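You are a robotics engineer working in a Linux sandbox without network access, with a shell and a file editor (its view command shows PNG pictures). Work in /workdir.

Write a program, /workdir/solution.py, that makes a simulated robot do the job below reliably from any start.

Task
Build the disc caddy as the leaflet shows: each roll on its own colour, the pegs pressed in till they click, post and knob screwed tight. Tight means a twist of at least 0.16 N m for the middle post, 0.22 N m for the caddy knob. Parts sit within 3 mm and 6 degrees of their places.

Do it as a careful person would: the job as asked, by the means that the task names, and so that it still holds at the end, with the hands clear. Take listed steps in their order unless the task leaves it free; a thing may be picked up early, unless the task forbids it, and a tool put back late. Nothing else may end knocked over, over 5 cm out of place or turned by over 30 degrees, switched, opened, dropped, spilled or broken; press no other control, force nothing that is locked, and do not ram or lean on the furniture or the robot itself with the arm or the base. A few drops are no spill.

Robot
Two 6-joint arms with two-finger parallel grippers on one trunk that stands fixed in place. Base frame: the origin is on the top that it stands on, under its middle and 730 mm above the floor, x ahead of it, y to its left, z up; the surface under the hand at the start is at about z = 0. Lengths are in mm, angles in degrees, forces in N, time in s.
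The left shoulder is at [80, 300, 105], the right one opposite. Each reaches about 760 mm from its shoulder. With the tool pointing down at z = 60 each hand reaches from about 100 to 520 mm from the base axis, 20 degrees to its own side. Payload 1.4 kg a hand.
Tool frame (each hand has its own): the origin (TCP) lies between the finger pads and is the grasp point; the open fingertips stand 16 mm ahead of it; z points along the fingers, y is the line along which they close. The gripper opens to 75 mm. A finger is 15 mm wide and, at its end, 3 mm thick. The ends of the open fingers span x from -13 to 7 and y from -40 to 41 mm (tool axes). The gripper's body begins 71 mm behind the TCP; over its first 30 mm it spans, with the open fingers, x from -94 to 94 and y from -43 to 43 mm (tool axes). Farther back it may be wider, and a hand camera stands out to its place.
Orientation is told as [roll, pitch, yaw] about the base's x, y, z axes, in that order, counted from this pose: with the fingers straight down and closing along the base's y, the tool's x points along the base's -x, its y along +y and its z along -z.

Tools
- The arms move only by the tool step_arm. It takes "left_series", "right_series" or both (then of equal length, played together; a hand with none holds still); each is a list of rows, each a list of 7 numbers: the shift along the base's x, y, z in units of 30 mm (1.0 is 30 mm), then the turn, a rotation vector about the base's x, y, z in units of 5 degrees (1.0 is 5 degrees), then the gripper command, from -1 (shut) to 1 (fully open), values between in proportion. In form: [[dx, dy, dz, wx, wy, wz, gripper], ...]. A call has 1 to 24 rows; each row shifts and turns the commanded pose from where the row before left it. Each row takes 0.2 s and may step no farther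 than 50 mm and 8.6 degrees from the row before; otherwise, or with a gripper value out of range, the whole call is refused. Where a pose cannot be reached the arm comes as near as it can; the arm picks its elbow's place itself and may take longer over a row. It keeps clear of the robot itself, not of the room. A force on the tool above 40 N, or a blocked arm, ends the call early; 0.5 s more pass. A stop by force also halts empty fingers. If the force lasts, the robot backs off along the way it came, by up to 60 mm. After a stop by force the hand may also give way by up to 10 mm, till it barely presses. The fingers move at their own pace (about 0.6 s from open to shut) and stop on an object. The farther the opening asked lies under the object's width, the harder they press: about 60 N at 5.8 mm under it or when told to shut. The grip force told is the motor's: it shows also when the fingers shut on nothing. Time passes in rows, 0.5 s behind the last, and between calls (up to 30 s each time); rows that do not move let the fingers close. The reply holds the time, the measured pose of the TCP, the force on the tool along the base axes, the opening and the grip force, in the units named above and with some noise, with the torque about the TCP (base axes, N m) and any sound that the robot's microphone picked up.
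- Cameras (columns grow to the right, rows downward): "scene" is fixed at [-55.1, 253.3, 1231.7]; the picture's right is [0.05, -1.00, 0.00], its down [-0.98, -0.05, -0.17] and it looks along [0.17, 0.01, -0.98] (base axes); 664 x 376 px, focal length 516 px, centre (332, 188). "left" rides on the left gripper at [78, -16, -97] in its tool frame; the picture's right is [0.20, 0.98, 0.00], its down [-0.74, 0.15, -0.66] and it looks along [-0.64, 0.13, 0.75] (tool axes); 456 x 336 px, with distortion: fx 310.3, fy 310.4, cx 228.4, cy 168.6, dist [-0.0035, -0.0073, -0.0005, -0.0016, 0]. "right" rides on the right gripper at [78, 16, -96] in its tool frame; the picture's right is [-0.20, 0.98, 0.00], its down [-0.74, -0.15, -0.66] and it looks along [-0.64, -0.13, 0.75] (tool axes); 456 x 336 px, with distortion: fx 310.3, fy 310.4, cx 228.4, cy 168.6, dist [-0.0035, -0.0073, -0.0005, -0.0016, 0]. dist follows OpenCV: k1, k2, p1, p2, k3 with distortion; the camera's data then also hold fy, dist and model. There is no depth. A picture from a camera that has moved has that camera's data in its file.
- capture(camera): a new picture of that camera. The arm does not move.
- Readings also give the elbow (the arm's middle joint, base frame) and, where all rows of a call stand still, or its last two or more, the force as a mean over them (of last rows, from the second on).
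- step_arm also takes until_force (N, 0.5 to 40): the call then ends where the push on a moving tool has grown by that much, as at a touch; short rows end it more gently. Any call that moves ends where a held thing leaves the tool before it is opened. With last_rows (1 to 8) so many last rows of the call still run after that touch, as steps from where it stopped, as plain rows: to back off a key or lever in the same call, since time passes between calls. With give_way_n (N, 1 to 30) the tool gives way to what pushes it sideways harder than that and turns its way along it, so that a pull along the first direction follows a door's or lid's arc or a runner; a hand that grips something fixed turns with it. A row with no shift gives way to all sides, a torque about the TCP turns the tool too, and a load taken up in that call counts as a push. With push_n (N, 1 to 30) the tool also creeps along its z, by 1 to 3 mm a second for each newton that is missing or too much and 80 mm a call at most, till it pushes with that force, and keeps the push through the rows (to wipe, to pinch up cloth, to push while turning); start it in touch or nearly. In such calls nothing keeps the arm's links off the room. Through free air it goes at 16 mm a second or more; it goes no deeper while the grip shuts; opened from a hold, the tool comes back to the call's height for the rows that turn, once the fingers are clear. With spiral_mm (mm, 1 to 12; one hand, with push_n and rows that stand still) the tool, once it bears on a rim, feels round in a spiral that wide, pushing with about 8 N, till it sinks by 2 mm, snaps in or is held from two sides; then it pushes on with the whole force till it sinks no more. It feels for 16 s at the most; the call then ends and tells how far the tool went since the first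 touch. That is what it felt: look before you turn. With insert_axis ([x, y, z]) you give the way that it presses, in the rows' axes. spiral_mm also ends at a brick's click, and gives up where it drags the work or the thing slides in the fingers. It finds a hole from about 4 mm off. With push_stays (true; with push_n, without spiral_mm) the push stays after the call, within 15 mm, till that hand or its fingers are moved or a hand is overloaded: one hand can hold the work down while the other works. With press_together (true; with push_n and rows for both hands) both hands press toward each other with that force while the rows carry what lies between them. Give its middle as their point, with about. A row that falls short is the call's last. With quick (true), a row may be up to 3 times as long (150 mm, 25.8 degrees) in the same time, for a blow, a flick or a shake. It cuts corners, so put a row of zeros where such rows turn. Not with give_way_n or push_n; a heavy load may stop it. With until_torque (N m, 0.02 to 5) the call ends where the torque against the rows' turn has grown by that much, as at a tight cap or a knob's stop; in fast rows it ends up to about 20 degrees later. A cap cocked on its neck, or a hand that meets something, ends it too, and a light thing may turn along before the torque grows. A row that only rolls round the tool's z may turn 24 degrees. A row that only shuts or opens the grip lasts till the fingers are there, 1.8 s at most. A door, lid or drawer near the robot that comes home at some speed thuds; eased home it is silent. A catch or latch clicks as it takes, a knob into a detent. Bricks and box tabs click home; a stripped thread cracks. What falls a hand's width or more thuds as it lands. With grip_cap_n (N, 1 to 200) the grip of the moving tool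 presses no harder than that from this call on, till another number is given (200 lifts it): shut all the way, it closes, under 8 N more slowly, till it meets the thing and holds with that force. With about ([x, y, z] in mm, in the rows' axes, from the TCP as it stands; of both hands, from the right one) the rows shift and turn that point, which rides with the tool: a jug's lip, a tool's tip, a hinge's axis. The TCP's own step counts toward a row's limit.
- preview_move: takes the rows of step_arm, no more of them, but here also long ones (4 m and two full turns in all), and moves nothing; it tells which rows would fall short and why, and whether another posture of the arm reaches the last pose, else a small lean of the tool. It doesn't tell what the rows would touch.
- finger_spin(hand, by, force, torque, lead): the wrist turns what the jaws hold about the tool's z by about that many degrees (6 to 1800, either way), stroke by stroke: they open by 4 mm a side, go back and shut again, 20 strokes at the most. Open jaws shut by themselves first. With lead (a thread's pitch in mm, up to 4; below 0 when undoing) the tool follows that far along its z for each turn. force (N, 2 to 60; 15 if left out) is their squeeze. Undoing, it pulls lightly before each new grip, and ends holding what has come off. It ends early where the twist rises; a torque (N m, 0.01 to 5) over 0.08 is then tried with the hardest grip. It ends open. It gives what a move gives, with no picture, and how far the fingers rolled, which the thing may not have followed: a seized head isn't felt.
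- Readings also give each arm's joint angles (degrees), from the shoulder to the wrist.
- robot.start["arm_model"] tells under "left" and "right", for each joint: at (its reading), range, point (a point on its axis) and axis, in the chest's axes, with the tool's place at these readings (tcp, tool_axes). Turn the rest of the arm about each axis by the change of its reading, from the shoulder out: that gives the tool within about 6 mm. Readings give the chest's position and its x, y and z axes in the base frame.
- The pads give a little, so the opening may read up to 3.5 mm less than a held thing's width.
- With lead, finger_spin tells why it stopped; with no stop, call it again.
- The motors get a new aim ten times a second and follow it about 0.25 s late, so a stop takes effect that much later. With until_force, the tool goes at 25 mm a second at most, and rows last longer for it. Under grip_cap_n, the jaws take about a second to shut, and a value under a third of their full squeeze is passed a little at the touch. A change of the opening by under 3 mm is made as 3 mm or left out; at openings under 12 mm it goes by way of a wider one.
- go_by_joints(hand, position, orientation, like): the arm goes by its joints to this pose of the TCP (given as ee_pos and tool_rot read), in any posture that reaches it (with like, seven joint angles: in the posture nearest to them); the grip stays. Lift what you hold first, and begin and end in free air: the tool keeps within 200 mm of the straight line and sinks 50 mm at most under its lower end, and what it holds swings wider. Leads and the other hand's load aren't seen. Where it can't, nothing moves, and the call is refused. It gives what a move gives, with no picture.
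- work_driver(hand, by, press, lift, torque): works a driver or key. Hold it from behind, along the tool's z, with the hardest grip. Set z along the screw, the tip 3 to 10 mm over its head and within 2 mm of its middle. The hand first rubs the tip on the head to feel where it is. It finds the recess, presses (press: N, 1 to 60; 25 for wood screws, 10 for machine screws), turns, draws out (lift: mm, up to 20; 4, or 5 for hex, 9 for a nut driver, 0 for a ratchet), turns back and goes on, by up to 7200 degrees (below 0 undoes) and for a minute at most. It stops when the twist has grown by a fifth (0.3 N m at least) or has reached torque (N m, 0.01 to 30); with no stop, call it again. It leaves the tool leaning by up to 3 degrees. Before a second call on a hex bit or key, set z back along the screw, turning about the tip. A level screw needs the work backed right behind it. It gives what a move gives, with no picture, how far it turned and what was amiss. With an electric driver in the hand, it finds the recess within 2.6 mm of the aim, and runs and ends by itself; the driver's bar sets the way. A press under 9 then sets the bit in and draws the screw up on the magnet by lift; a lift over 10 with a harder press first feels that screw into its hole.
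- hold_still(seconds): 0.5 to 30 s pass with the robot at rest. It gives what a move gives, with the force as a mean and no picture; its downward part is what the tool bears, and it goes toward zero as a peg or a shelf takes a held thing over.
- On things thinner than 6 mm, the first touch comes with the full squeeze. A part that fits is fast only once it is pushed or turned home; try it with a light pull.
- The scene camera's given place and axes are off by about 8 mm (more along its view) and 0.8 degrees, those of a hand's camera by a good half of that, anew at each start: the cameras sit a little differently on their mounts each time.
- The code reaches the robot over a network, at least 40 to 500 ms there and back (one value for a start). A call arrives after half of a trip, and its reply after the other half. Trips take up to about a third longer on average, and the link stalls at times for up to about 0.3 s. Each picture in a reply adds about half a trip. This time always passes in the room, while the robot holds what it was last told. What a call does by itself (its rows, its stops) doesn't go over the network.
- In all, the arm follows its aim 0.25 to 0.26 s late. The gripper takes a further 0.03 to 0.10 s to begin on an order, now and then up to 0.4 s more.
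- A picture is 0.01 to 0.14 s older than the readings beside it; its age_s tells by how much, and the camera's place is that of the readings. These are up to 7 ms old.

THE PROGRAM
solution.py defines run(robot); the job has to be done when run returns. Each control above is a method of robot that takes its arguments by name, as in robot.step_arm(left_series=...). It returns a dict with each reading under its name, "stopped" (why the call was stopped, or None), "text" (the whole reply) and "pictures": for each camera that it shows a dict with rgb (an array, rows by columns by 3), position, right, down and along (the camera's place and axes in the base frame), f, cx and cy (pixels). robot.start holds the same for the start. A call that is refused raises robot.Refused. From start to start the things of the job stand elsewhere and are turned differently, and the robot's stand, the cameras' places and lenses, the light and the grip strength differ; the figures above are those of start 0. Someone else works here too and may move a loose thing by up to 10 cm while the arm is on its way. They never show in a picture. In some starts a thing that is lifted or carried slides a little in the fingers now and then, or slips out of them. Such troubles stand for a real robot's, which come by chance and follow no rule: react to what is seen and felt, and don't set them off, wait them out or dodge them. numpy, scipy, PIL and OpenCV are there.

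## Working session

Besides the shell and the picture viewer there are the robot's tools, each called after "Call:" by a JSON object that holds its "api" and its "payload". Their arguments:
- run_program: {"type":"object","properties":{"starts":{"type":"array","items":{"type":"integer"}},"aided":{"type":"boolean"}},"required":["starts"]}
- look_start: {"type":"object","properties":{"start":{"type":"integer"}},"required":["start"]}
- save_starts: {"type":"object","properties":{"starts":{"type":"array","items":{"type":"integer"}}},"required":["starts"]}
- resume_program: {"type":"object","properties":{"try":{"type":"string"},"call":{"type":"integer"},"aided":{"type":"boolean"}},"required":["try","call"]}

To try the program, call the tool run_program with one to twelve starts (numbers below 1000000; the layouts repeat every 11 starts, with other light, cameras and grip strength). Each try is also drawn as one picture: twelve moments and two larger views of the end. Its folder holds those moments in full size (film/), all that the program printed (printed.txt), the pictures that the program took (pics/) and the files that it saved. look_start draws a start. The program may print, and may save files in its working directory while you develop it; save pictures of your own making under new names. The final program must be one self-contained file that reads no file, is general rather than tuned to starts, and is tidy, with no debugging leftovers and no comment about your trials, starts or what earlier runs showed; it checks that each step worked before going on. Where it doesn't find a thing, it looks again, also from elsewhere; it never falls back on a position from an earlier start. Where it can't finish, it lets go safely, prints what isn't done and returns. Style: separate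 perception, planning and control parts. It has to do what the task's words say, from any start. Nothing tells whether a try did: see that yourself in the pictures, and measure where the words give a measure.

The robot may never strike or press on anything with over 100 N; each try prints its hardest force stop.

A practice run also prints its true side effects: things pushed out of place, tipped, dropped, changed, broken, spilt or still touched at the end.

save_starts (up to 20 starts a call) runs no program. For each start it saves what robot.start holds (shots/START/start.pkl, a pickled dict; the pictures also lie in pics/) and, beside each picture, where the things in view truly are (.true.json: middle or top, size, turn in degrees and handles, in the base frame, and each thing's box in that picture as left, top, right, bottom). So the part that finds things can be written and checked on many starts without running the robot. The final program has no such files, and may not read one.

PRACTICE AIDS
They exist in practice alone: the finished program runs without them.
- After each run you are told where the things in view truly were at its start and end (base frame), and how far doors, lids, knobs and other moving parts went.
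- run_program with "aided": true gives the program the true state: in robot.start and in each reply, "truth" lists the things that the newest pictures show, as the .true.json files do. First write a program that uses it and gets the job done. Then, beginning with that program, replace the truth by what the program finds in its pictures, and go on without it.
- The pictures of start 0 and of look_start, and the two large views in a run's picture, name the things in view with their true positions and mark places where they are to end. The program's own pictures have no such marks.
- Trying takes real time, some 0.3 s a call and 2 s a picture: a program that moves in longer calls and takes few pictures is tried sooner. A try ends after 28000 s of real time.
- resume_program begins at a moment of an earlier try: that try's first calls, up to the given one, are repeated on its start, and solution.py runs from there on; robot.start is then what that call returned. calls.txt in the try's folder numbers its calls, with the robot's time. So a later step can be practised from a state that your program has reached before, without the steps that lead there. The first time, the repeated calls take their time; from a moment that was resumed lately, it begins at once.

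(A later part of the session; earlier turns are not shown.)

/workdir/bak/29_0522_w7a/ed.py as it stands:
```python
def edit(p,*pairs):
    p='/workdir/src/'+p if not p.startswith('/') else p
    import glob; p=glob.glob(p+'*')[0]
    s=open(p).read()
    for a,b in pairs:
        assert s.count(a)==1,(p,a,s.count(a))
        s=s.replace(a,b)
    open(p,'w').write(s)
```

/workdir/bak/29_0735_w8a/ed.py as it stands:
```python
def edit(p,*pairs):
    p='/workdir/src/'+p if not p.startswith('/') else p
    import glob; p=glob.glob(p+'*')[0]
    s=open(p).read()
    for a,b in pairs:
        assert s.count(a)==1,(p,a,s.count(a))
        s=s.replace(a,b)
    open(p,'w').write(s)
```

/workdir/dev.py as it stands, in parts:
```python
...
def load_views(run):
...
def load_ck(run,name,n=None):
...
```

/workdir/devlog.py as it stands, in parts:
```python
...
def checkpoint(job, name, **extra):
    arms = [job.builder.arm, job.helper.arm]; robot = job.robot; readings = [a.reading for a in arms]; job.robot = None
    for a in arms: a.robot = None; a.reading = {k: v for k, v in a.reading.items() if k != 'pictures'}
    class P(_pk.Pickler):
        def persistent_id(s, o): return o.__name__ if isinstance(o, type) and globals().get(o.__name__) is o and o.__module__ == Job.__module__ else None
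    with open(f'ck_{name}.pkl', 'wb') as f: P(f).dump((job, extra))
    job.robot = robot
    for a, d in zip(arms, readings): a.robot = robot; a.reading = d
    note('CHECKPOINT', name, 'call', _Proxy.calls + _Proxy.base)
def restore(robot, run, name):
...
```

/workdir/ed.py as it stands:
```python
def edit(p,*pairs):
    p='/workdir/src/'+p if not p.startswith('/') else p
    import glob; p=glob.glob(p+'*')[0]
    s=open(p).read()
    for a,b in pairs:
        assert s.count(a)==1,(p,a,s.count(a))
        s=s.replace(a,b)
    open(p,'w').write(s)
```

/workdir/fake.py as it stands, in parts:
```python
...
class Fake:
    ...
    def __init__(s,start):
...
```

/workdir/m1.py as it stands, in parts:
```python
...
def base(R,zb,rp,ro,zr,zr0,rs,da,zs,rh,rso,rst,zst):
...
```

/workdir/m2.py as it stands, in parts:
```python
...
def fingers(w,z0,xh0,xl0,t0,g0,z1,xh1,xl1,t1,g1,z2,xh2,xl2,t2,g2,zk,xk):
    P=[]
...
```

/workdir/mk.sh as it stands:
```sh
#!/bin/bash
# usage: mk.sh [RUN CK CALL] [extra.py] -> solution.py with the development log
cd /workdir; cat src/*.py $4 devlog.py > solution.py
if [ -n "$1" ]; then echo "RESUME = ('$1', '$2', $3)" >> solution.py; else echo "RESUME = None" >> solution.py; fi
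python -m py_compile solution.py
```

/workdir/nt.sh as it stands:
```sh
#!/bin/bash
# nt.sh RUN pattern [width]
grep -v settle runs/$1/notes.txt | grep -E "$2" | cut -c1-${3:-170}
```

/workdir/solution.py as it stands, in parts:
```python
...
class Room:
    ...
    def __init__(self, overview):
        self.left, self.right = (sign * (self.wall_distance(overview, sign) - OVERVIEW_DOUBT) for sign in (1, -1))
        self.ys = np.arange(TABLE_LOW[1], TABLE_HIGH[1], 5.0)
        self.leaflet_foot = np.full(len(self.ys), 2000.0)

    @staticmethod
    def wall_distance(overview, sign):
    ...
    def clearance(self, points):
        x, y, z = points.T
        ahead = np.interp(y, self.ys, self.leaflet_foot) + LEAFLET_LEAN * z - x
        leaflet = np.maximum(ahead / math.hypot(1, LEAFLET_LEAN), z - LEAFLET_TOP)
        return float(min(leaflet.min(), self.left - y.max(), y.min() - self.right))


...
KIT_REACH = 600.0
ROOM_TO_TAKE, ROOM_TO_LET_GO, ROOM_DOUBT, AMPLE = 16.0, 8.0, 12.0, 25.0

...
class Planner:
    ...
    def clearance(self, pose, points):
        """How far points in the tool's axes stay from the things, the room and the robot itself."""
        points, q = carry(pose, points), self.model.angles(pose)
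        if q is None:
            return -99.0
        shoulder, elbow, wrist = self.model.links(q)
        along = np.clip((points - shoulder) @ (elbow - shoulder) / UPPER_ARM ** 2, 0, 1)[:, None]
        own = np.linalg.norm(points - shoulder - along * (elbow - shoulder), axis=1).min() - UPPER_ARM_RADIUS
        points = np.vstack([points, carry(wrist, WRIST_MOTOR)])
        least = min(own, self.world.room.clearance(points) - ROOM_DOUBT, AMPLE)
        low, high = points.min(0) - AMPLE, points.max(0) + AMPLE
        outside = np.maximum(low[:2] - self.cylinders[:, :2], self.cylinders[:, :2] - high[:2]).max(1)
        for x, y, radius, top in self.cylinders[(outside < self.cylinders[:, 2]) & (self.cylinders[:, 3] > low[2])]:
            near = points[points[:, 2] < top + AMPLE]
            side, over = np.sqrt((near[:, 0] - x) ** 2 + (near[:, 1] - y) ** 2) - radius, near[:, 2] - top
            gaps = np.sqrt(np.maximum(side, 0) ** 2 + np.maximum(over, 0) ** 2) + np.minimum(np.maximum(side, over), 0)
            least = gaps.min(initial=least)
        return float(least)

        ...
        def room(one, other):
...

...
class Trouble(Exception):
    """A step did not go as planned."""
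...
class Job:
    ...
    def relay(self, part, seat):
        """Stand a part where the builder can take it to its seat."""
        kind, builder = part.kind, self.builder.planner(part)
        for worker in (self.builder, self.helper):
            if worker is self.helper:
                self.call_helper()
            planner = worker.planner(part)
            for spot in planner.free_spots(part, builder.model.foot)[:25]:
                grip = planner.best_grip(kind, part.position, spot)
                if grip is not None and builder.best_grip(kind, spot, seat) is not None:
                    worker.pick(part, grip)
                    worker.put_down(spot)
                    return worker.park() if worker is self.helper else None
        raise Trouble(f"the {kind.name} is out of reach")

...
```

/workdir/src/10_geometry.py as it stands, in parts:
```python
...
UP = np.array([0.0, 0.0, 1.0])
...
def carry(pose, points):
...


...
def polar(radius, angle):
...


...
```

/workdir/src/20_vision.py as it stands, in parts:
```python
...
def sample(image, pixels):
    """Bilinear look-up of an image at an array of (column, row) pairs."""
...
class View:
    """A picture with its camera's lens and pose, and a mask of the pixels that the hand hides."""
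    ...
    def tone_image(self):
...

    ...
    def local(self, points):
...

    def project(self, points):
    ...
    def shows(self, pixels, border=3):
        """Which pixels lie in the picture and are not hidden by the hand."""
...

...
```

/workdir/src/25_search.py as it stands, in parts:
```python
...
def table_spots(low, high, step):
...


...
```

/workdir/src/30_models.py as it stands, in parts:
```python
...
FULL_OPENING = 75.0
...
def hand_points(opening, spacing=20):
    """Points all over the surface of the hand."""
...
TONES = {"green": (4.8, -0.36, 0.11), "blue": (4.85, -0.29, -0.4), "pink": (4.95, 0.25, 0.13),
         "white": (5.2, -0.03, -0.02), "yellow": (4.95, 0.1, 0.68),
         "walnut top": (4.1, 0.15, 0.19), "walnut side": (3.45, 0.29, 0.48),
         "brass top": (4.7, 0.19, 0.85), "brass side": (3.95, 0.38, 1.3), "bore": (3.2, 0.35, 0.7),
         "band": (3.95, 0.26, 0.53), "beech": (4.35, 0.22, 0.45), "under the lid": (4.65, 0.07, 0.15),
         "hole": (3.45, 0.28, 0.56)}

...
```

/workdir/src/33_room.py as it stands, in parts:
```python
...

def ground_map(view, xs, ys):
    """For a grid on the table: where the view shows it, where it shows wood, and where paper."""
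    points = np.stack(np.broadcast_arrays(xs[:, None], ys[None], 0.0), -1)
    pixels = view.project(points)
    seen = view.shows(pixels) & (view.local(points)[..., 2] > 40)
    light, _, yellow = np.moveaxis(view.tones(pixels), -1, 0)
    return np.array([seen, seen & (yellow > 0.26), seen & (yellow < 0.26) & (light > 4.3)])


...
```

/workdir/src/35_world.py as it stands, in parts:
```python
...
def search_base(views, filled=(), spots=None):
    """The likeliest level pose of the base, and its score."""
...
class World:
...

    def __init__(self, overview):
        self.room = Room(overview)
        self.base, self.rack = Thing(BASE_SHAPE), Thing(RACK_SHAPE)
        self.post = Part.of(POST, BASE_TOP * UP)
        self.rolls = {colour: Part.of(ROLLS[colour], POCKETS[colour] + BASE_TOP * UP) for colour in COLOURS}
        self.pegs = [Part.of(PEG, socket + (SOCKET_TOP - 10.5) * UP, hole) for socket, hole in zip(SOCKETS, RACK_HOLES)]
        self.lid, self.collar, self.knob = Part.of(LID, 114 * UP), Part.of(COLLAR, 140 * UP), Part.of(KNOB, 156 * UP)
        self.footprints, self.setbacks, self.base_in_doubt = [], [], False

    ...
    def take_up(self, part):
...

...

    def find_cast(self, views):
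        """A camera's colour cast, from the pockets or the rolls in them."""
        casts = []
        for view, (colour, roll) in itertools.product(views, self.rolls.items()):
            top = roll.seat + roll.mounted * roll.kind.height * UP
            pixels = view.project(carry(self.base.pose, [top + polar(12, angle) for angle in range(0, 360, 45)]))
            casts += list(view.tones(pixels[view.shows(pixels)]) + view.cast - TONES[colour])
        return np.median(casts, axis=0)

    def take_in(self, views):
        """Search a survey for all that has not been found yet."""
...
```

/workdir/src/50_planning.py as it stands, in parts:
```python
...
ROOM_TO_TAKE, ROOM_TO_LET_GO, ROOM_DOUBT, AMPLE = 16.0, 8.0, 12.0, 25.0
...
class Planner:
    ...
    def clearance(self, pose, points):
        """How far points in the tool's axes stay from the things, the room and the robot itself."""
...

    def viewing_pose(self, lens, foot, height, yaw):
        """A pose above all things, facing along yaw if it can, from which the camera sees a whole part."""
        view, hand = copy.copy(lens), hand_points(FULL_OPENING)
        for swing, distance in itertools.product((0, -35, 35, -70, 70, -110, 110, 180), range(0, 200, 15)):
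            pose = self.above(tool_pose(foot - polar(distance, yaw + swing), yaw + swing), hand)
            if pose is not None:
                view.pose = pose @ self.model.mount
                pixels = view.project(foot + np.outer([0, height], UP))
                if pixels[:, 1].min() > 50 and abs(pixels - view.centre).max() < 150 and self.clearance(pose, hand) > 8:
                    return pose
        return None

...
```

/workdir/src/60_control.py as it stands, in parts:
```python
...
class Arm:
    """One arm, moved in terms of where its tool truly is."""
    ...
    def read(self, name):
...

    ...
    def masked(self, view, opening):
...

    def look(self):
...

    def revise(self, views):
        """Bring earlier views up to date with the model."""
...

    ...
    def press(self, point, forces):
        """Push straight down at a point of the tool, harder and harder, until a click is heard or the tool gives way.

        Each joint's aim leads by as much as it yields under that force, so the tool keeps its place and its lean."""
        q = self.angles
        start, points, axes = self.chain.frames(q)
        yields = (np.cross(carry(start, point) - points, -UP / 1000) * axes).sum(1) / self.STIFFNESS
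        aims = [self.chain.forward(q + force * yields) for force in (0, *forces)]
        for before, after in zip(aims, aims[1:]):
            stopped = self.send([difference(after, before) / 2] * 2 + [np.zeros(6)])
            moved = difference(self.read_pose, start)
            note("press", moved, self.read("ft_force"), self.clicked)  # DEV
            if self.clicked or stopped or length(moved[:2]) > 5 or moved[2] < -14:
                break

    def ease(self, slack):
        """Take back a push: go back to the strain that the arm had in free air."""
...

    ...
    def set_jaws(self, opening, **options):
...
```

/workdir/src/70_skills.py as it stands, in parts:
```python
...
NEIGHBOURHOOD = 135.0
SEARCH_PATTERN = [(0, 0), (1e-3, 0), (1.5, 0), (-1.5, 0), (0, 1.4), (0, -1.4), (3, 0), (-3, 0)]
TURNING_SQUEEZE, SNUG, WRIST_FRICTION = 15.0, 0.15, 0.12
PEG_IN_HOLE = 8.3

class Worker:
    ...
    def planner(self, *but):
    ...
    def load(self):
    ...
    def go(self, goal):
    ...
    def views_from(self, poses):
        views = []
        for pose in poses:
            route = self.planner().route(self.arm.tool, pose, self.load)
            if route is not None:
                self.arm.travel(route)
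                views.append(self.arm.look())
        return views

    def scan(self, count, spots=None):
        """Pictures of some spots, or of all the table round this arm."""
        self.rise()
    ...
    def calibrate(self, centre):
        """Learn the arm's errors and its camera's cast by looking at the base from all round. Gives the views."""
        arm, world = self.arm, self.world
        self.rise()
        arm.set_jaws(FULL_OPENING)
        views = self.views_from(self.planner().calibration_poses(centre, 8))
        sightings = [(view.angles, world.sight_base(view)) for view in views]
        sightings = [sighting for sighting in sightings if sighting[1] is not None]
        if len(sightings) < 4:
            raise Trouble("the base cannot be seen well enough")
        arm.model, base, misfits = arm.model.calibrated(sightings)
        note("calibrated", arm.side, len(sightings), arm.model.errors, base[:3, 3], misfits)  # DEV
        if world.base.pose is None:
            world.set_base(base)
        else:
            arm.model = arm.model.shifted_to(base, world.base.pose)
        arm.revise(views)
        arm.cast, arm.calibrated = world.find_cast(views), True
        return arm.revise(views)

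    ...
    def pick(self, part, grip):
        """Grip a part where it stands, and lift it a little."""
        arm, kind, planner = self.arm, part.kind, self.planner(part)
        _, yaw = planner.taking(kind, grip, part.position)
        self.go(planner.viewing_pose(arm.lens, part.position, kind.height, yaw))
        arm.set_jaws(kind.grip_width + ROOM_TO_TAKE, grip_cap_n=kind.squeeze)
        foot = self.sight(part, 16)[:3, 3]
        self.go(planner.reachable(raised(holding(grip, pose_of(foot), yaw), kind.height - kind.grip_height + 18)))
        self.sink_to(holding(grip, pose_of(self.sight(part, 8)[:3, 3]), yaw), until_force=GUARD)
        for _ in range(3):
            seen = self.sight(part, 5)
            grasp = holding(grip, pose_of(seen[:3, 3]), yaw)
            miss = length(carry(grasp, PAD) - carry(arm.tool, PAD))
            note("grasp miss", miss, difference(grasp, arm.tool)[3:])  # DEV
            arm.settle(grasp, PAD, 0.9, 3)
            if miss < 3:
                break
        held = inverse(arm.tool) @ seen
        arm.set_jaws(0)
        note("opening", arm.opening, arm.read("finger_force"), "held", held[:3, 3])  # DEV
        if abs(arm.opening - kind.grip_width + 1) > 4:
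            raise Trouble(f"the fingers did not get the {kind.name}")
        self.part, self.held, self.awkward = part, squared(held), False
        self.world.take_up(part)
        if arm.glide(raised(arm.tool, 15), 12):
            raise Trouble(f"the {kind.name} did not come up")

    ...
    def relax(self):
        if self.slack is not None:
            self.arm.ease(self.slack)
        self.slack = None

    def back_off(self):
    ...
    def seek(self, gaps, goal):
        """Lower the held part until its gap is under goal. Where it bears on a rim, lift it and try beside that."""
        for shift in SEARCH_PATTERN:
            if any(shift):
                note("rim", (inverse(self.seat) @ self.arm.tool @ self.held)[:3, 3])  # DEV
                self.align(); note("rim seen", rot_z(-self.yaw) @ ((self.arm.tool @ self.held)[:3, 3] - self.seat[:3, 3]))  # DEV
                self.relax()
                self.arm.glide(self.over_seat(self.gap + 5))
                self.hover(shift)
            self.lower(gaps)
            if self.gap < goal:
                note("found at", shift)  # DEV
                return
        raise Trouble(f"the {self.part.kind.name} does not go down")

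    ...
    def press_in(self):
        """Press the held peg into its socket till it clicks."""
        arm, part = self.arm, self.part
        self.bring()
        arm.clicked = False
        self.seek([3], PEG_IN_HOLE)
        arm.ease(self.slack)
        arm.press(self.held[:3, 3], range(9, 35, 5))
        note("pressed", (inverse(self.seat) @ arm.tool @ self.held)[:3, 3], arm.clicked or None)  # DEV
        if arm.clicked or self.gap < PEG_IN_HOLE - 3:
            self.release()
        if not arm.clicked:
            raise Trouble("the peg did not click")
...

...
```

View /workdir/tmp/a.png

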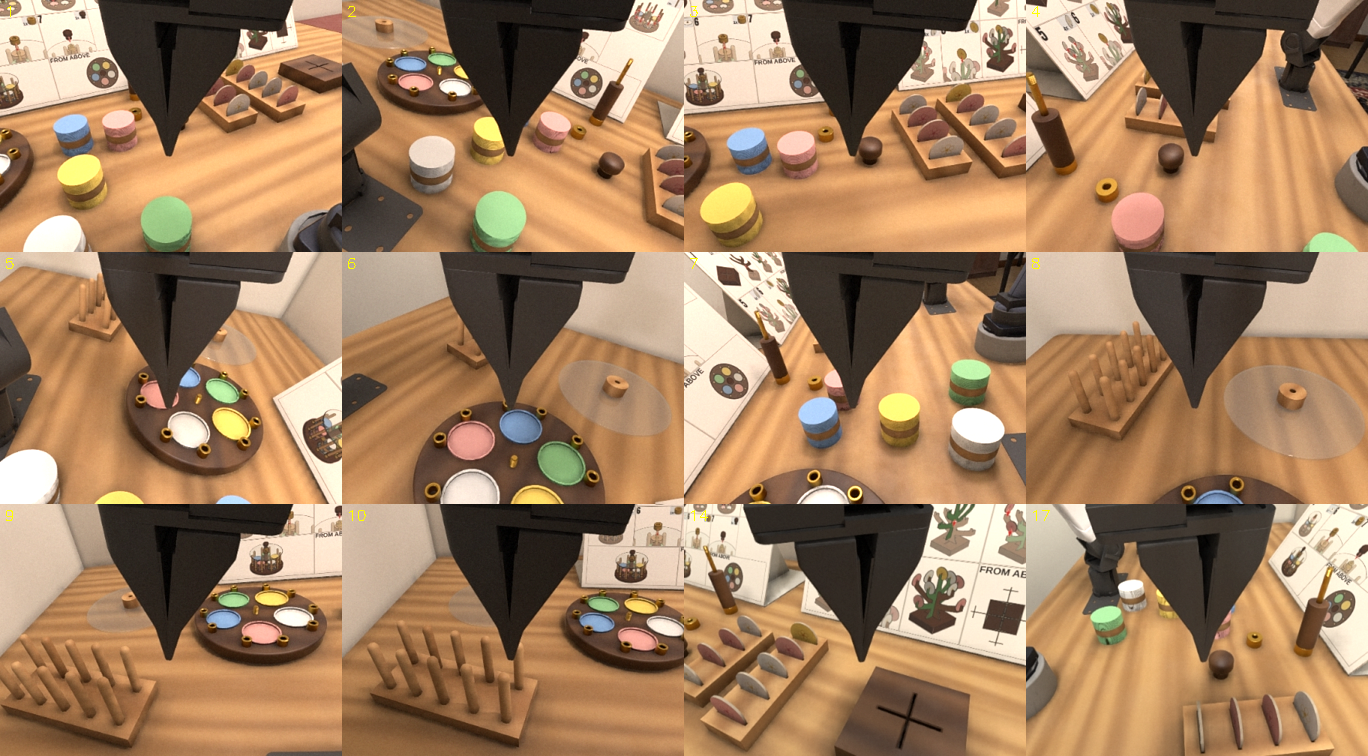

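```bash
cd /workdir && cat > t60.py <<'EOF'
exec(open('/workdir/dev.py').read())
import os
for d in sorted(glob.glob('runs/03[015]_start*')):
    run=d.split('/')[1]
    start,LOG=pickle.load(open(f'{d}/log.pkl','rb'))
    try: job=load_ck(run,'1'); cast=job.builder.arm.cast; side=job.builder.arm.side
    except Exception as e: cast=np.zeros(3); side='left'
    _,_,V=load_views(run)
    vs=[v for k,v in V.items() if k<=20 and v.e['side']==side][:10]
    T=np.vstack([v.tone_image[v.hidden==0][::7] for v in vs])
    wood=T[T[:,2]>np.percentile(T[:,2],50)]
    F=np.vstack([v.tone_image[cv2.erode(v.hidden,np.ones((21,21),np.uint8))>0][::7] for v in vs])
    print(run,side,'cast',cast,'table-cast',np.median(T,0)-cast,'wood-cast',np.median(wood,0)-cast,'finger-cast',np.median(F,0)-cast)
EOF
python t60.py
```

```text
030_start0 left cast [0.18 0.02 0.03] table-cast [4.65 0.19 0.38] wood-cast [4.58 0.21 0.43] finger-cast [3.46 0.02 0.08]
030_start1 left cast [-0.12  0.02  0.1 ] table-cast [4.63 0.19 0.36] wood-cast [4.54 0.21 0.43] finger-cast [3.64 0.01 0.05]
030_start3 left cast [0.15 0.01 0.  ] table-cast [4.63 0.18 0.37] wood-cast [4.56 0.2  0.43] finger-cast [3.54 0.01 0.05]
030_start4 left cast [-0.06  0.06  0.05] table-cast [4.59 0.2  0.38] wood-cast [4.52 0.22 0.44] finger-cast [3.49 0.04 0.06]
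030_start5 left cast [ 0.31 -0.01 -0.  ] table-cast [4.59 0.18 0.37] wood-cast [4.54 0.2  0.43] finger-cast [3.62 0.02 0.07]
030_start6 left cast [ 0.03 -0.01 -0.04] table-cast [4.65 0.18 0.37] wood-cast [4.6  0.21 0.43] finger-cast [3.46 0.02 0.07]
031_start10 left cast [-0.1   0.04  0.07] table-cast [4.58 0.19 0.38] wood-cast [4.5  0.21 0.44] finger-cast [3.58 0.01 0.05]
031_start12 left cast [-0.05  0.05  0.08] table-cast [4.59 0.18 0.36] wood-cast [4.51 0.21 0.43] finger-cast [ 3.51 -0.01 -0.01]
031_start2 left cast [0. 0. 0.] table-cast [4.62 0.22 0.49] wood-cast [4.57 0.24 0.55] finger-cast [3.6  0.06 0.19]
031_start7 left cast [-0.12  0.07  0.08] table-cast [4.64 0.19 0.37] wood-cast [4.59 0.21 0.43] finger-cast [3.63 0.03 0.07]
031_start8 left cast [ 0.17 -0.02 -0.03] table-cast [4.56 0.18 0.37] wood-cast [4.51 0.2  0.43] finger-cast [3.37 0.02 0.06]
031_start9 left cast [ 0.17  0.02 -0.01] table-cast [4.51 0.18 0.36] wood-cast [4.46 0.21 0.43] finger-cast [3.5  0.02 0.05]
035_start13 left cast [-0.07  0.03  0.07] table-cast [4.54 0.19 0.4 ] wood-cast [4.49 0.21 0.44] finger-cast [3.36 0.01 0.06]
035_start14 left cast [-0.07  0.02  0.  ] table-cast [4.61 0.19 0.39] wood-cast [4.55 0.21 0.44] finger-cast [3.52 0.02 0.05]
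035_start15 left cast [-0.11  0.05  0.04] table-cast [4.59 0.19 0.39] wood-cast [4.54 0.21 0.43] finger-cast [3.5  0.01 0.04]
035_start16 left cast [ 0.11 -0.04 -0.03] table-cast [4.61 0.18 0.38] wood-cast [4.54 0.21 0.44] finger-cast [3.56 0.01 0.04]
035_start17 left cast [ 0.11 -0.02 -0.05] table-cast [4.63 0.18 0.37] wood-cast [4.6  0.2  0.43] finger-cast [3.41 0.01 0.06]
035_start18 left cast [0.18 0.03 0.04] table-cast [4.6  0.18 0.39] wood-cast [4.51 0.21 0.44] finger-cast [3.54 0.01 0.03]
035_start19 left cast [ 0.05 -0.04 -0.04] table-cast [4.57 0.18 0.34] wood-cast [4.5  0.2  0.43] finger-cast [3.57 0.01 0.05]
035_start20 left cast [ 0.05 -0.   -0.03] table-cast [4.53 0.19 0.36] wood-cast [4.48 0.21 0.43] finger-cast [3.47 0.02 0.06]
035_start21 left cast [-0.06  0.04  0.06] table-cast [4.63 0.19 0.37] wood-cast [4.56 0.21 0.44] finger-cast [3.61 0.02 0.05]
035_start22 left cast [0.19 0.06 0.06] table-cast [4.62 0.18 0.38] wood-cast [4.56 0.2  0.43] finger-cast [3.49 0.03 0.08]
035_start23 left cast [ 0.17  0.02 -0.01] table-cast [4.59 0.18 0.37] wood-cast [4.5  0.2  0.44] finger-cast [3.5  0.01 0.04]
035_start24 left cast [0. 0. 0.] table-cast [4.66 0.31 0.53] wood-cast [4.59 0.33 0.57] finger-cast [3.56 0.15 0.21]
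```

```bash
cd /workdir && cat > t61.py <<'EOF'
exec(open('/workdir/dev.py').read())
def table_cast(views):
    spots=table_spots((100,-450),(450,600),6); points=np.c_[spots,np.zeros(len(spots))]
    tones=[]
    for v in views:
        px=v.project(points); tones.append(sample(v.tone_image,px[v.shows(px)&(v.local(points)[:,2]>40)]))
    tones=np.vstack(tones)
    return np.median(tones[tones[:,2]>np.median(tones[:,2])],0)
for d in sorted(glob.glob('runs/03[015]_start*')):
    run=d.split('/')[1]
    start,LOG=pickle.load(open(f'{d}/log.pkl','rb'))
    try: job=load_ck(run,'1'); cast=job.builder.arm.cast; side=job.builder.arm.side
    except Exception as e: cast=np.zeros(3); side='left'
    _,_,V=load_views(run)
    vs=[v for k,v in V.items() if k<=18 and v.e['side']==side]
    sc=View(start['pictures']['scene'])
    print(run,'scan',table_cast(vs[:10])-cast,'calib',table_cast(vs[10:18])-cast if len(vs)>12 else None,'first',table_cast([View(start['pictures'][side])])-cast,'scene',table_cast([sc]))
EOF
python t61.py
```

```text
030_start0 scan [4.6  0.21 0.44] calib [4.53 0.21 0.44] first [4.59 0.19 0.4 ] scene [4.68 0.18 0.37]
030_start1 scan [4.53 0.22 0.45] calib [4.58 0.21 0.45] first [4.46 0.21 0.43] scene [4.43 0.24 0.48]
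030_start3 scan [4.56 0.21 0.44] calib [4.55 0.2  0.44] first [4.5  0.2  0.43] scene [4.64 0.14 0.35]
030_start4 scan [4.5  0.22 0.45] calib [4.52 0.22 0.45] first [4.52 0.21 0.43] scene [4.55 0.24 0.46]
030_start5 scan [4.54 0.21 0.44] calib [4.55 0.21 0.45] first [4.48 0.21 0.43] scene [4.73 0.19 0.39]
030_start6 scan [4.64 0.21 0.44] calib [4.63 0.21 0.45] first [4.58 0.21 0.43] scene [4.63 0.2  0.4 ]
031_start10 scan [4.52 0.22 0.45] calib [4.55 0.21 0.45] first [4.53 0.21 0.43] scene [4.4  0.27 0.53]
031_start12 scan [4.51 0.22 0.45] calib [4.55 0.21 0.45] first [4.46 0.2  0.42] scene [4.33 0.24 0.47]
031_start2 scan [4.59 0.24 0.55] calib [4.53 0.24 0.56] first [4.5  0.23 0.55] scene [4.36 0.2  0.44]
031_start7 scan [4.58 0.22 0.44] calib [4.6  0.21 0.44] first [4.53 0.21 0.42] scene [4.38 0.23 0.46]
031_start8 scan [4.48 0.22 0.45] calib [4.52 0.21 0.45] first [4.59 0.19 0.41] scene [4.73 0.21 0.44]
031_start9 scan [4.44 0.21 0.45] calib [4.55 0.21 0.45] first [4.34 0.2  0.43] scene [4.57 0.24 0.47]
035_start13 scan [4.53 0.22 0.45] calib [4.48 0.21 0.46] first [4.52 0.2  0.44] scene [4.46 0.23 0.47]
035_start14 scan [4.54 0.22 0.45] calib [4.5  0.21 0.45] first [4.39 0.21 0.44] scene [4.51 0.17 0.37]
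035_start15 scan [4.56 0.22 0.44] calib [4.53 0.21 0.44] first [4.5  0.2  0.43] scene [4.55 0.22 0.45]
035_start16 scan [4.56 0.21 0.45] calib [4.55 0.21 0.45] first [4.51 0.21 0.43] scene [4.59 0.2  0.38]
035_start17 scan [4.62 0.21 0.44] calib [4.62 0.21 0.44] first [4.55 0.2  0.42] scene [4.56 0.27 0.48]
035_start18 scan [4.49 0.21 0.45] calib [4.56 0.21 0.45] first [4.36 0.2  0.42] scene [4.58 0.21 0.42]
035_start19 scan [4.45 0.21 0.44] calib [4.55 0.2  0.43] first [4.57 0.2  0.41] scene [4.38 0.19 0.4 ]
035_start20 scan [4.42 0.21 0.45] calib [4.54 0.21 0.45] first [4.36 0.2  0.43] scene [4.25 0.2  0.41]
035_start21 scan [4.54 0.22 0.45] calib [4.56 0.21 0.45] first [4.57 0.21 0.43] scene [4.44 0.23 0.46]
035_start22 scan [4.59 0.2  0.43] calib [4.5  0.2  0.45] first [4.55 0.19 0.4 ] scene [4.73 0.19 0.39]
035_start23 scan [4.5  0.21 0.45] calib [4.57 0.21 0.45] first [4.35 0.21 0.43] scene [4.67 0.19 0.37]
035_start24 scan [4.61 0.33 0.58] calib None first [4.69 0.32 0.57] scene [4.6  0.27 0.48]
```

```bash
cd /workdir && cat > e1.py <<'EOF'
from ed import edit
edit('30',('''         "hole": (3.45, 0.28, 0.56)}''','''         "hole": (3.45, 0.28, 0.56), "table": (4.54, 0.21, 0.445)}'''))
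edit('33',('''def ground_map(view, xs, ys):''','''def colour_cast(views):
    """A camera's cast, from the table's wood: the yellower half of what the views show of its top."""
    points = np.pad(table_spots((100, -450), (450, 600), 6), ((0, 0), (0, 1)))
    pixels = [view.project(points) for view in views]
    tones = np.vstack([sample(view.tone_image, seen[view.shows(seen)]) for view, seen in zip(views, pixels)])
    return np.median(tones[tones[:, 2] >= np.median(tones[:, 2])], axis=0) - TONES["table"]


def ground_map(view, xs, ys):'''),
('''    def __init__(self, overview):
''','''    def __init__(self, overview):
        overview.cast = colour_cast([overview])
'''))
edit('35',('''    def find_cast(self, views):
        """A camera's colour cast, from the pockets or the rolls in them."""
        casts = []
        for view, (colour, roll) in itertools.product(views, self.rolls.items()):
            top = roll.seat + roll.mounted * roll.kind.height * UP
            pixels = view.project(carry(self.base.pose, [top + polar(12, angle) for angle in range(0, 360, 45)]))
            casts += list(view.tones(pixels[view.shows(pixels)]) + view.cast - TONES[colour])
        return np.median(casts, axis=0)

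''',''))
edit('50',('''    def viewing_pose(self, lens, foot, height, yaw):
        """A pose above all things, facing along yaw if it can, from which the camera sees a whole part."""
        view, hand = copy.copy(lens), hand_points(FULL_OPENING)
''','''    def viewing_pose(self, lens, foot, height, yaw):
        """A pose above all things, facing along yaw if it can, from which the camera sees a part past the fingers."""
        view, hand = copy.copy(lens), hand_points(FULL_OPENING)
'''),
('''                pixels = view.project(foot + np.outer([0, height], UP))
                if pixels[:, 1].min() > 50 and abs(pixels - view.centre).max() < 150 and self.clearance(pose, hand) > 8:
                    return pose
''','''                pixels = view.project(foot + np.outer(np.linspace(0, height, 4), UP))
                framed = pixels[:, 1].min() > 50 and abs(pixels - view.centre).max() < 150
                if framed and view.shows(pixels).all() and self.clearance(pose, hand) > 8:
                    return pose
'''))
edit('70',('''                views.append(self.arm.look())
        return views
''','''                views.append(self.arm.look())
        if views and not self.arm.calibrated:
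            self.arm.cast = colour_cast(views)
        return self.arm.revise(views)
'''),
('''        arm.revise(views)
        arm.cast, arm.calibrated = world.find_cast(views), True
''','''        arm.calibrated = True
'''),
('''        self.go(planner.viewing_pose(arm.lens, part.position, kind.height, yaw))
        arm.set_jaws(kind.grip_width + ROOM_TO_TAKE, grip_cap_n=kind.squeeze)
''','''        opening = kind.grip_width + ROOM_TO_TAKE
        self.go(planner.viewing_pose(arm.masked(arm.lens, opening), part.position, kind.height, yaw))
        arm.set_jaws(opening, grip_cap_n=kind.squeeze)
'''),
("SEARCH_PATTERN = [(0, 0), (1e-3, 0), (1.5, 0),","SEARCH_PATTERN = [(0, 0), (0, 0), (1.5, 0),"),
('''        for shift in SEARCH_PATTERN:
            if any(shift):''','''        for attempt, shift in enumerate(SEARCH_PATTERN):
            if attempt:'''),
("PEG_IN_HOLE = 8.3","PEG_IN_HOLE = 9.4"),
('''        arm.ease(self.slack)
        arm.press(self.held[:3, 3], range(9, 35, 5))
''','''        well_in = self.gap < PEG_IN_HOLE - 1
        arm.ease(self.slack)
        arm.press(self.held[:3, 3], range(9, 45, 5))
'''),
("        if arm.clicked or self.gap < PEG_IN_HOLE - 3:","        if arm.clicked or well_in:"),
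('''        if abs(arm.opening - kind.grip_width + 1) > 4:
''','''        if abs(arm.opening - kind.grip_width + 1) > 4:
            part.last_seen = part.position
            self.world.take_up(part)
'''))
edit('60',("moved[2] < -14","moved[2] < -20"))
EOF
python e1.py; cat fake.py | head -90
```

```text
"""Kinematic stand-in for the robot: true poses instead of pictures; checks reach and clearances along all paths."""
exec(open('/workdir/dev.py').read())
import time
LAY={}
def layout(s):
    T={}
    for f in glob.glob(f'/workdir/shots/{s}/pics/*.true.json'):
        for t in json.load(open(f))['things']: T[(t['name'],*np.round(t['centre'][:2]).tolist())]=t
    g=lambda n:[np.array(t['centre'][:2]) for k,t in T.items() if k[0]==n]
    yaw=[t['yaw'] for k,t in T.items() if k[0]=='caddy base'][0]
    P=np.array(g('guide peg')); ry=[t['yaw'] for k,t in T.items() if k[0]=='guide peg'][0]
    loc=np.c_[P,np.zeros(len(P))]@rot_z(ry); c=rot_z(ry)@[loc[:,0].max()-80,(loc[:,1].max()+loc[:,1].min())/2,0]
    col=g('brass collar')[0]; rolls=g('disc roll')
    PK={0:((350,84),(227,68)),1:((372,-87),(248,-73)),2:((429,42),(287,11)),8:((316,-195),(261,-208)),9:((400,-290),(230,-280))}
    post,knob=PK.get(s,((col[0]+30,min(col[1],min(r[1] for r in rolls))-70),(270,min(col[1],min(r[1] for r in rolls))-75)))
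    return dict(base=standing(g('caddy base')[0],yaw+180),rack=standing(c,ry),rolls=rolls,lid=g('caddy lid')[0],collar=col,post=post,knob=knob)
class Fake:
    class Refused(Exception): pass
    def __init__(s,start):
        s.start=pickle.load(open(f'/workdir/shots/{start}/start.pkl','rb')); s.r={k:v for k,v in s.start.items() if k!='pictures'}; s.t=0; s.job=None; s.worst={}; s.tag=''; s.calls=0; s.turns=0
    def capture(s,camera): s.t+=.5; return s.start
    def step_arm(s,**k):
        side='left' if 'left_series' in k else 'right'; r=dict(s.r); ch=Chain(side); s.calls+=1
        P=pose_of(r[side+'_ee_pos'],Rotation.from_euler('xyz',r[side+'_tool_rot'],degrees=True).as_matrix()@TOOL_DOWN); r["stopped"]=r["heard"]=None; r["text"]=""
        w=[x for x in (s.job.builder,s.job.helper) if x.arm.side==side][0]; rows=k[side+'_series']; op=(rows[-1][6]+1)*37.5
        if op==0 and r[side+'_opening']>1: op=r[side+'_opening'] if w.part else s.width(w)
        for row in rows:
            st=np.array(row[:6])*[30,30,30,5,5,5]
            assert length(st[:3])<50 and length(st[3:])<8.6,st
            P=nudged(P,st); q=ch.inverse(P); m=joint_margin(q); s.low('joint',m)
            if s.job.world.base.pose is not None and st.any():
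                near=[p for p in s.job.world.parts if p.pose is not None and not (p.mounted and length(carry(P,PAD)-p.position-p.kind.grip_height*UP)>40) and length((carry(P,PAD)-p.position)[:2])<45]
                pl=w.planner(*near); s.low('hand',pl.clearance(P,hand_points(round(op),7)))
                if w.part is not None and length((carry(P,w.held[:3,3])-w.seat[:3,3])[:2])>15 and carry(P,w.held[:3,3])[2]>25: s.low('load',pl.clearance(P,w.load))
        if 'spiral_mm' in k: P=raised(P,-w.gap); r['heard']='snap'
        if 'until_torque' in k and w.part is None:
            s.turns+=1
            if s.turns%3==0: r['stopped']='torque'
        r[side+'_wrist_torque']=[0,0,.5]; r[side+'_opening']=op
        r[side+'_ee_pos']=P[:3,3].tolist(); r[side+'_tool_rot']=Rotation.from_matrix(P[:3,:3]@TOOL_DOWN).as_euler('xyz',degrees=True).tolist()
        s.t+=len(rows)*.2+.9; s.r=r; return r
    def width(s,w):
        pad=carry(w.arm.tool,PAD)
        for p in s.job.world.parts:
            if p.pose is not None and length(pad-p.position-p.kind.grip_height*UP)<12: return p.kind.grip_width-1
        return 0
    def low(s,what,v):
        if v<s.worst.get(what,(99,))[0]: s.worst[what]=(round(v,1),s.tag,s.calls)
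def patch(L,robot,verbose):
    g=globals()
    def nt(*a):
        if a[0]=='=====': robot.tag=a[1]
        if verbose and a[0] in verbose: print('   ',*a)
    g['note']=nt; g['checkpoint']=lambda *a,**k:None
    g['find_mount']=lambda v,m,o:m
    g['search_base']=lambda *a:(L['base'],1)
    def calibrate(self,centre):
        self.rise(); self.arm.set_jaws(75); v=self.views_from(self.planner().calibration_poses(centre,8)); print("   cal",len(v))
        if self.world.base.pose is None: self.world.set_base(L['base'])
        self.arm.calibrated=True; return v
    Worker.calibrate=calibrate
    def take_in(w,views):
        if w.rack.pose is None:
            w.set_rack(L['rack'])
            for p,x in zip([*w.rolls.values(),w.post,w.lid,w.collar,w.knob],[*L['rolls'],L['post'],L['lid'],L['collar'],L['knob']]): p.pose=standing(x)
            w.room.left+=15; w.room.leaflet_foot[:]=np.where(abs(w.room.ys-L['base'][1,3]+40)<200,max(L['base'][0,3]+125,420),520); w.footprints=[t.position[:2] for t in w.things()]
            w.room.leaflet_foot[w.room.ys>L['base'][1,3]+160]=2000
            for x,y,r,_ in w.cylinders(): k=abs(w.room.ys-y)<r+20; w.room.leaflet_foot[k]=np.maximum(w.room.leaflet_foot[k],x+r+15)
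    World.take_in=take_in
    World.locate=lambda w,v,p,r=0:p.pose
    
    World.locate_base=lambda w,v,load=None:w.base.pose
    World.locate_held=lambda w,v,t,p,h:h
    def seated(w,v,p,gap): p.pose=w.base.pose@pose_of(p.seat); return p.pose,np.zeros(6)
    World.locate_seated=seated
def simulate(s,verbose=(),change=None):
    robot=Fake(s); L=layout(s%11)
    if change: change(L)
    patch(L,robot,verbose); t0=time.time(); job=robot.job=Job(robot)
    try: job.build()
    except Trouble as e: print('   gave up',robot.tag,e)
    job.clear_hands(); print(s,'t',round(robot.t),'calls',robot.calls,'cpu',round(time.time()-t0),robot.worst,flush=True); return job
if __name__=='__main__':
    for s in sys.argv[1].split(','): simulate(int(s),sys.argv[2:])
```

```bash
cd /workdir && python - <<'EOF'
s=open('fake.py').read()
s=s.replace("    g['find_mount']=lambda v,m,o:m\n","    g['find_mount']=lambda v,m,o:m\n    g['colour_cast']=lambda v:np.zeros(3)\n    Arm.press=lambda a,p,f:setattr(a,'clicked',True)\n")
open('fake.py','w').write(s)
EOF
(python fake.py 0,1,2,3,4,5 TROUBLE > tmp/f1.txt 2>&1 &  python fake.py 6,7,8,9,10 TROUBLE > tmp/f2.txt 2>&1; wait); cat tmp/f1.txt tmp/f2.txt | cut -c1-200 | head -60
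cat > t62.py <<'EOF'
exec(open('/workdir/dev.py').read())
for run in ['035_start24','031_start2','035_start13','035_start20','035_start19']:
    start,LOG,V=load_views(run)
    for a in (0,10) if run.endswith('24') else (0,):
        vs=[V[k] for k in range(a+1,a+11)]; c=colour_cast(vs)
        for v in vs: v.cast=c
        R=[search_base([v]) for v in vs]
        print(run,a,c,[(*r[0][:2,3].round().astype(int).tolist(),round(r[1],2)) for r in R])
EOF
python t62.py
```

```text
   cal 8
0 t 889 calls 444 cpu 34 {'joint': (1.6, 'pink roll', 93), 'hand': (7.8, 'collar', 393), 'load': (8.3, 'peg', 348)}
   cal 8
1 t 886 calls 444 cpu 33 {'joint': (1.6, 'blue roll', 169), 'hand': (8.0, 'collar', 396), 'load': (8.1, 'peg', 220)}
   cal 8
2 t 890 calls 441 cpu 33 {'joint': (1.6, 'peg', 253), 'hand': (7.2, 'blue roll', 141), 'load': (8.1, 'peg', 236)}
   cal 8
3 t 907 calls 455 cpu 37 {'joint': (1.8, 'peg', 298), 'hand': (7.9, 'collar', 405), 'load': (8.1, 'peg', 306)}
   cal 8
4 t 914 calls 452 cpu 35 {'joint': (1.6, 'knob', 418), 'hand': (7.8, 'collar', 402), 'load': (8.1, 'peg', 264)}
   cal 8
   cal 8
Trouble: the collar is out of reach
    TROUBLE the collar is out of reach
Trouble: the collar is out of reach
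    TROUBLE the collar is out of reach
Trouble: the collar is out of reach
    TROUBLE the collar is out of reach
Trouble: the collar is out of reach
    TROUBLE the collar is out of reach
Trouble: the collar is out of reach
    TROUBLE the collar is out of reach
Trouble: the collar is out of reach
    TROUBLE the collar is out of reach
Trouble: the collar is out of reach
    TROUBLE the collar is out of reach
Trouble: the collar is out of reach
    TROUBLE the collar is out of reach
   gave up collar too much trouble with one step
5 t 834 calls 406 cpu 226 {'joint': (1.8, '', 1), 'hand': (6.5, 'white roll', 200), 'load': (8.0, 'peg', 298)}
   cal 8
6 t 906 calls 449 cpu 37 {'joint': (1.8, 'green roll', 118), 'hand': (7.9, 'collar', 401), 'load': (8.4, 'peg', 225)}
   cal 8
7 t 903 calls 446 cpu 34 {'joint': (1.8, 'peg', 234), 'hand': (6.1, 'yellow roll', 84), 'load': (8.1, 'peg', 277)}
   cal 8
8 t 930 calls 452 cpu 35 {'joint': (1.5, 'knob', 429), 'hand': (6.4, 'peg', 185), 'load': (7.4, 'peg', 190)}
   cal 8
   cal 8
9 t 1028 calls 498 cpu 44 {'joint': (1.7, 'peg', 284), 'hand': (1.3, 'knob', 455), 'load': (-8.0, 'post', 74)}
   cal 8
10 t 915 calls 455 cpu 36 {'joint': (1.7, 'blue roll', 154), 'hand': (6.1, 'yellow roll', 86), 'load': (8.0, 'peg', 227)}
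035_start24 0 [0.07 0.12 0.13] [(425, -45, 0.18), (300, 315, 0.47), (525, 340, 0.16), (475, -165, 0.11), (335, 340, 0.7), (335, 355, 0.65), (230, 210, 0.18), (450, 425, 0.07), (305, 380, 0.67), (295, 385, 0.56)]
035_start24 10 [0.14 0.07 0.11] [(450, -400, 0.15), (560, -500, 0.16), (575, -390, 0.15), (615, -240, 0.18), (350, -415, 0.05), (550, -220, 0.15), (465, 440, 0.17), (330, 380, 0.57), (330, 380, 0.63), (330, 170, 0.16)]
031_start2 0 [0.05 0.03 0.11] [(490, -50, 0.14), (300, 315, 0.45), (600, -60, 0.14), (45, 35, 0.12), (335, 350, 0.69), (340, 350, 0.62), (90, 170, 0.25), (340, 365, 0.65), (55, 815, 0.04), (315, 380, 0.63)]
035_start13 0 [-0.09  0.04  0.08] [(480, -60, 0.17), (295, 315, 0.48), (460, -30, 0.17), (615, -55, 0.16), (310, 320, 0.53), (335, 350, 0.7), (330, 375, 0.68), (335, 390, 0.27), (305, 385, 0.65), (295, 385, 0.55)]
035_start20 0 [-0.06  0.   -0.03] [(260, 40, 0.73), (255, 40, 0.67), (255, 40, 0.68), (590, 455, 0.05), (465, 400, 0.04), (260, 40, 0.77), (260, 45, 0.77), (260, 50, 0.74), (260, 50, 0.56), (500, 415, 0.05)]
035_start19 0 [-0.04 -0.04 -0.05] [(255, 145, 0.6), (265, 140, 0.56), (265, 140, 0.29), (275, 140, 0.7), (270, 140, 0.65), (380, 165, 0.14), (280, 145, 0.68), (280, 145, 0.68), (-25, 480, 0.06), (275, 150, 0.66)]
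```

```bash
cd /workdir && ./nt.sh 035_start16 'grip (collar|knob)|search (collar|knob)|walls|calibrated' 160; ./nt.sh 030_start5 'grip (collar|knob)|search (collar|knob)|walls|calibrated' 160; for r in runs/035_start*; do echo $r $(grep -h '] grip ' $r/notes.txt | grep -v None | awk '{print $NF, $5}' | sort -n | head -3); done
```

```text
[56 p18 t95] calibrated left 8 [ 0.27 -0.71  0.62 -1.23 -2.03  0.54  0.11 -0.16 -0.26  0.24 -0.09  0.32] [304.95 250.84   0.18] [1.12 1.14 1.47 2.11 5.41 2.84 1
[56 p18 t95] search collar [(442.0, 72.0, 0.33), (452.0, -108.0, 0.17)]
[56 p18 t95] search knob [(185.0, -68.0, 0.62), (258.0, -280.0, 0.31)]
[56 p18 t95] walls 745.0 -1975.0
[675 p140 t1299] grip collar 20 29
[702 p146 t1335] grip knob 20 42
[53 p18 t84] calibrated left 8 [ 0.02 -0.52 -0.3  -1.26 -2.09  0.61  0.08  0.02 -0.05 -0.56  0.01  0.29] [304.91 252.31   0.09] [0.84 0.33 3.01 1.29 1.72 2.77 3
[53 p18 t84] search collar [(442.0, 78.0, 0.52), (438.0, -78.0, 0.22)]
[53 p18 t84] search knob [(182.0, -62.0, 0.61), (245.0, -180.0, 0.34)]
runs/035_start13 23 white 23 white 23 white
runs/035_start14 29 collar 32 pink 36 pink
runs/035_start15 29 collar 36 white 37 peg
runs/035_start16 29 collar 36 white 37 green
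runs/035_start17 24 peg 24 peg 31 pink
runs/035_start18 29 collar 36 white 37 green
runs/035_start19 29 collar 36 green 36 green
runs/035_start20 24 collar 30 green 30 green
runs/035_start21 29 collar 36 white 37 green
runs/035_start22 29 collar 34 white 34 white
runs/035_start23 29 collar 36 white 37 green
runs/035_start24
```

```bash
cd /workdir && cat > e2.py <<'EOF'
from ed import edit
edit('33',('''        self.leaflet_foot = np.full(len(self.ys), 2000.0)
''','''        self.leaflet_foot = np.full(len(self.ys), 2000.0)
        self.berth = 12.0
'''),('''        return float(min(leaflet.min(), self.left - y.max(), y.min() - self.right))
''','''        return float(min(leaflet.min(), self.left - y.max(), y.min() - self.right)) - self.berth

    def allow_closer(self):
        self.berth = max(self.berth - 6, 0)
'''))
edit('50',("ROOM_TO_TAKE, ROOM_TO_LET_GO, ROOM_DOUBT, AMPLE = 16.0, 8.0, 12.0, 25.0","ROOM_TO_TAKE, ROOM_TO_LET_GO, AMPLE = 16.0, 8.0, 25.0"),
("self.world.room.clearance(points) - ROOM_DOUBT, AMPLE)","self.world.room.clearance(points), AMPLE)"))
edit('80',('''        raise Trouble(f"the {kind.name} is out of reach")''','''        self.world.room.allow_closer()
        raise Trouble(f"the {kind.name} is out of reach")'''))
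s=open('devlog.py').read()
s=s.replace("job.robot = robot\n    for a in (job.builder.arm","job.robot = robot\n    job.world.room.__dict__.setdefault('berth', 12.0)\n    for a in (job.builder.arm")
open('devlog.py','w').write(s)
EOF
python e2.py; python fake.py 5 TROUBLE grip | tail -12; ./mk.sh; tail -1 solution.py
```

```text
    grip collar None 0
    grip collar None 0
    grip collar None 0
    grip collar None 0
    grip collar None 0
    grip collar None 0
    grip collar None 0
Trouble: the collar is out of reach
    TROUBLE the collar is out of reach
    grip collar 24 27
    grip knob 20 42
5 t 965 calls 468 cpu 87 {'joint': (1.7, 'collar', 416), 'hand': (2.3, 'collar', 411), 'load': (8.0, 'peg', 298)}
RESUME = None
```

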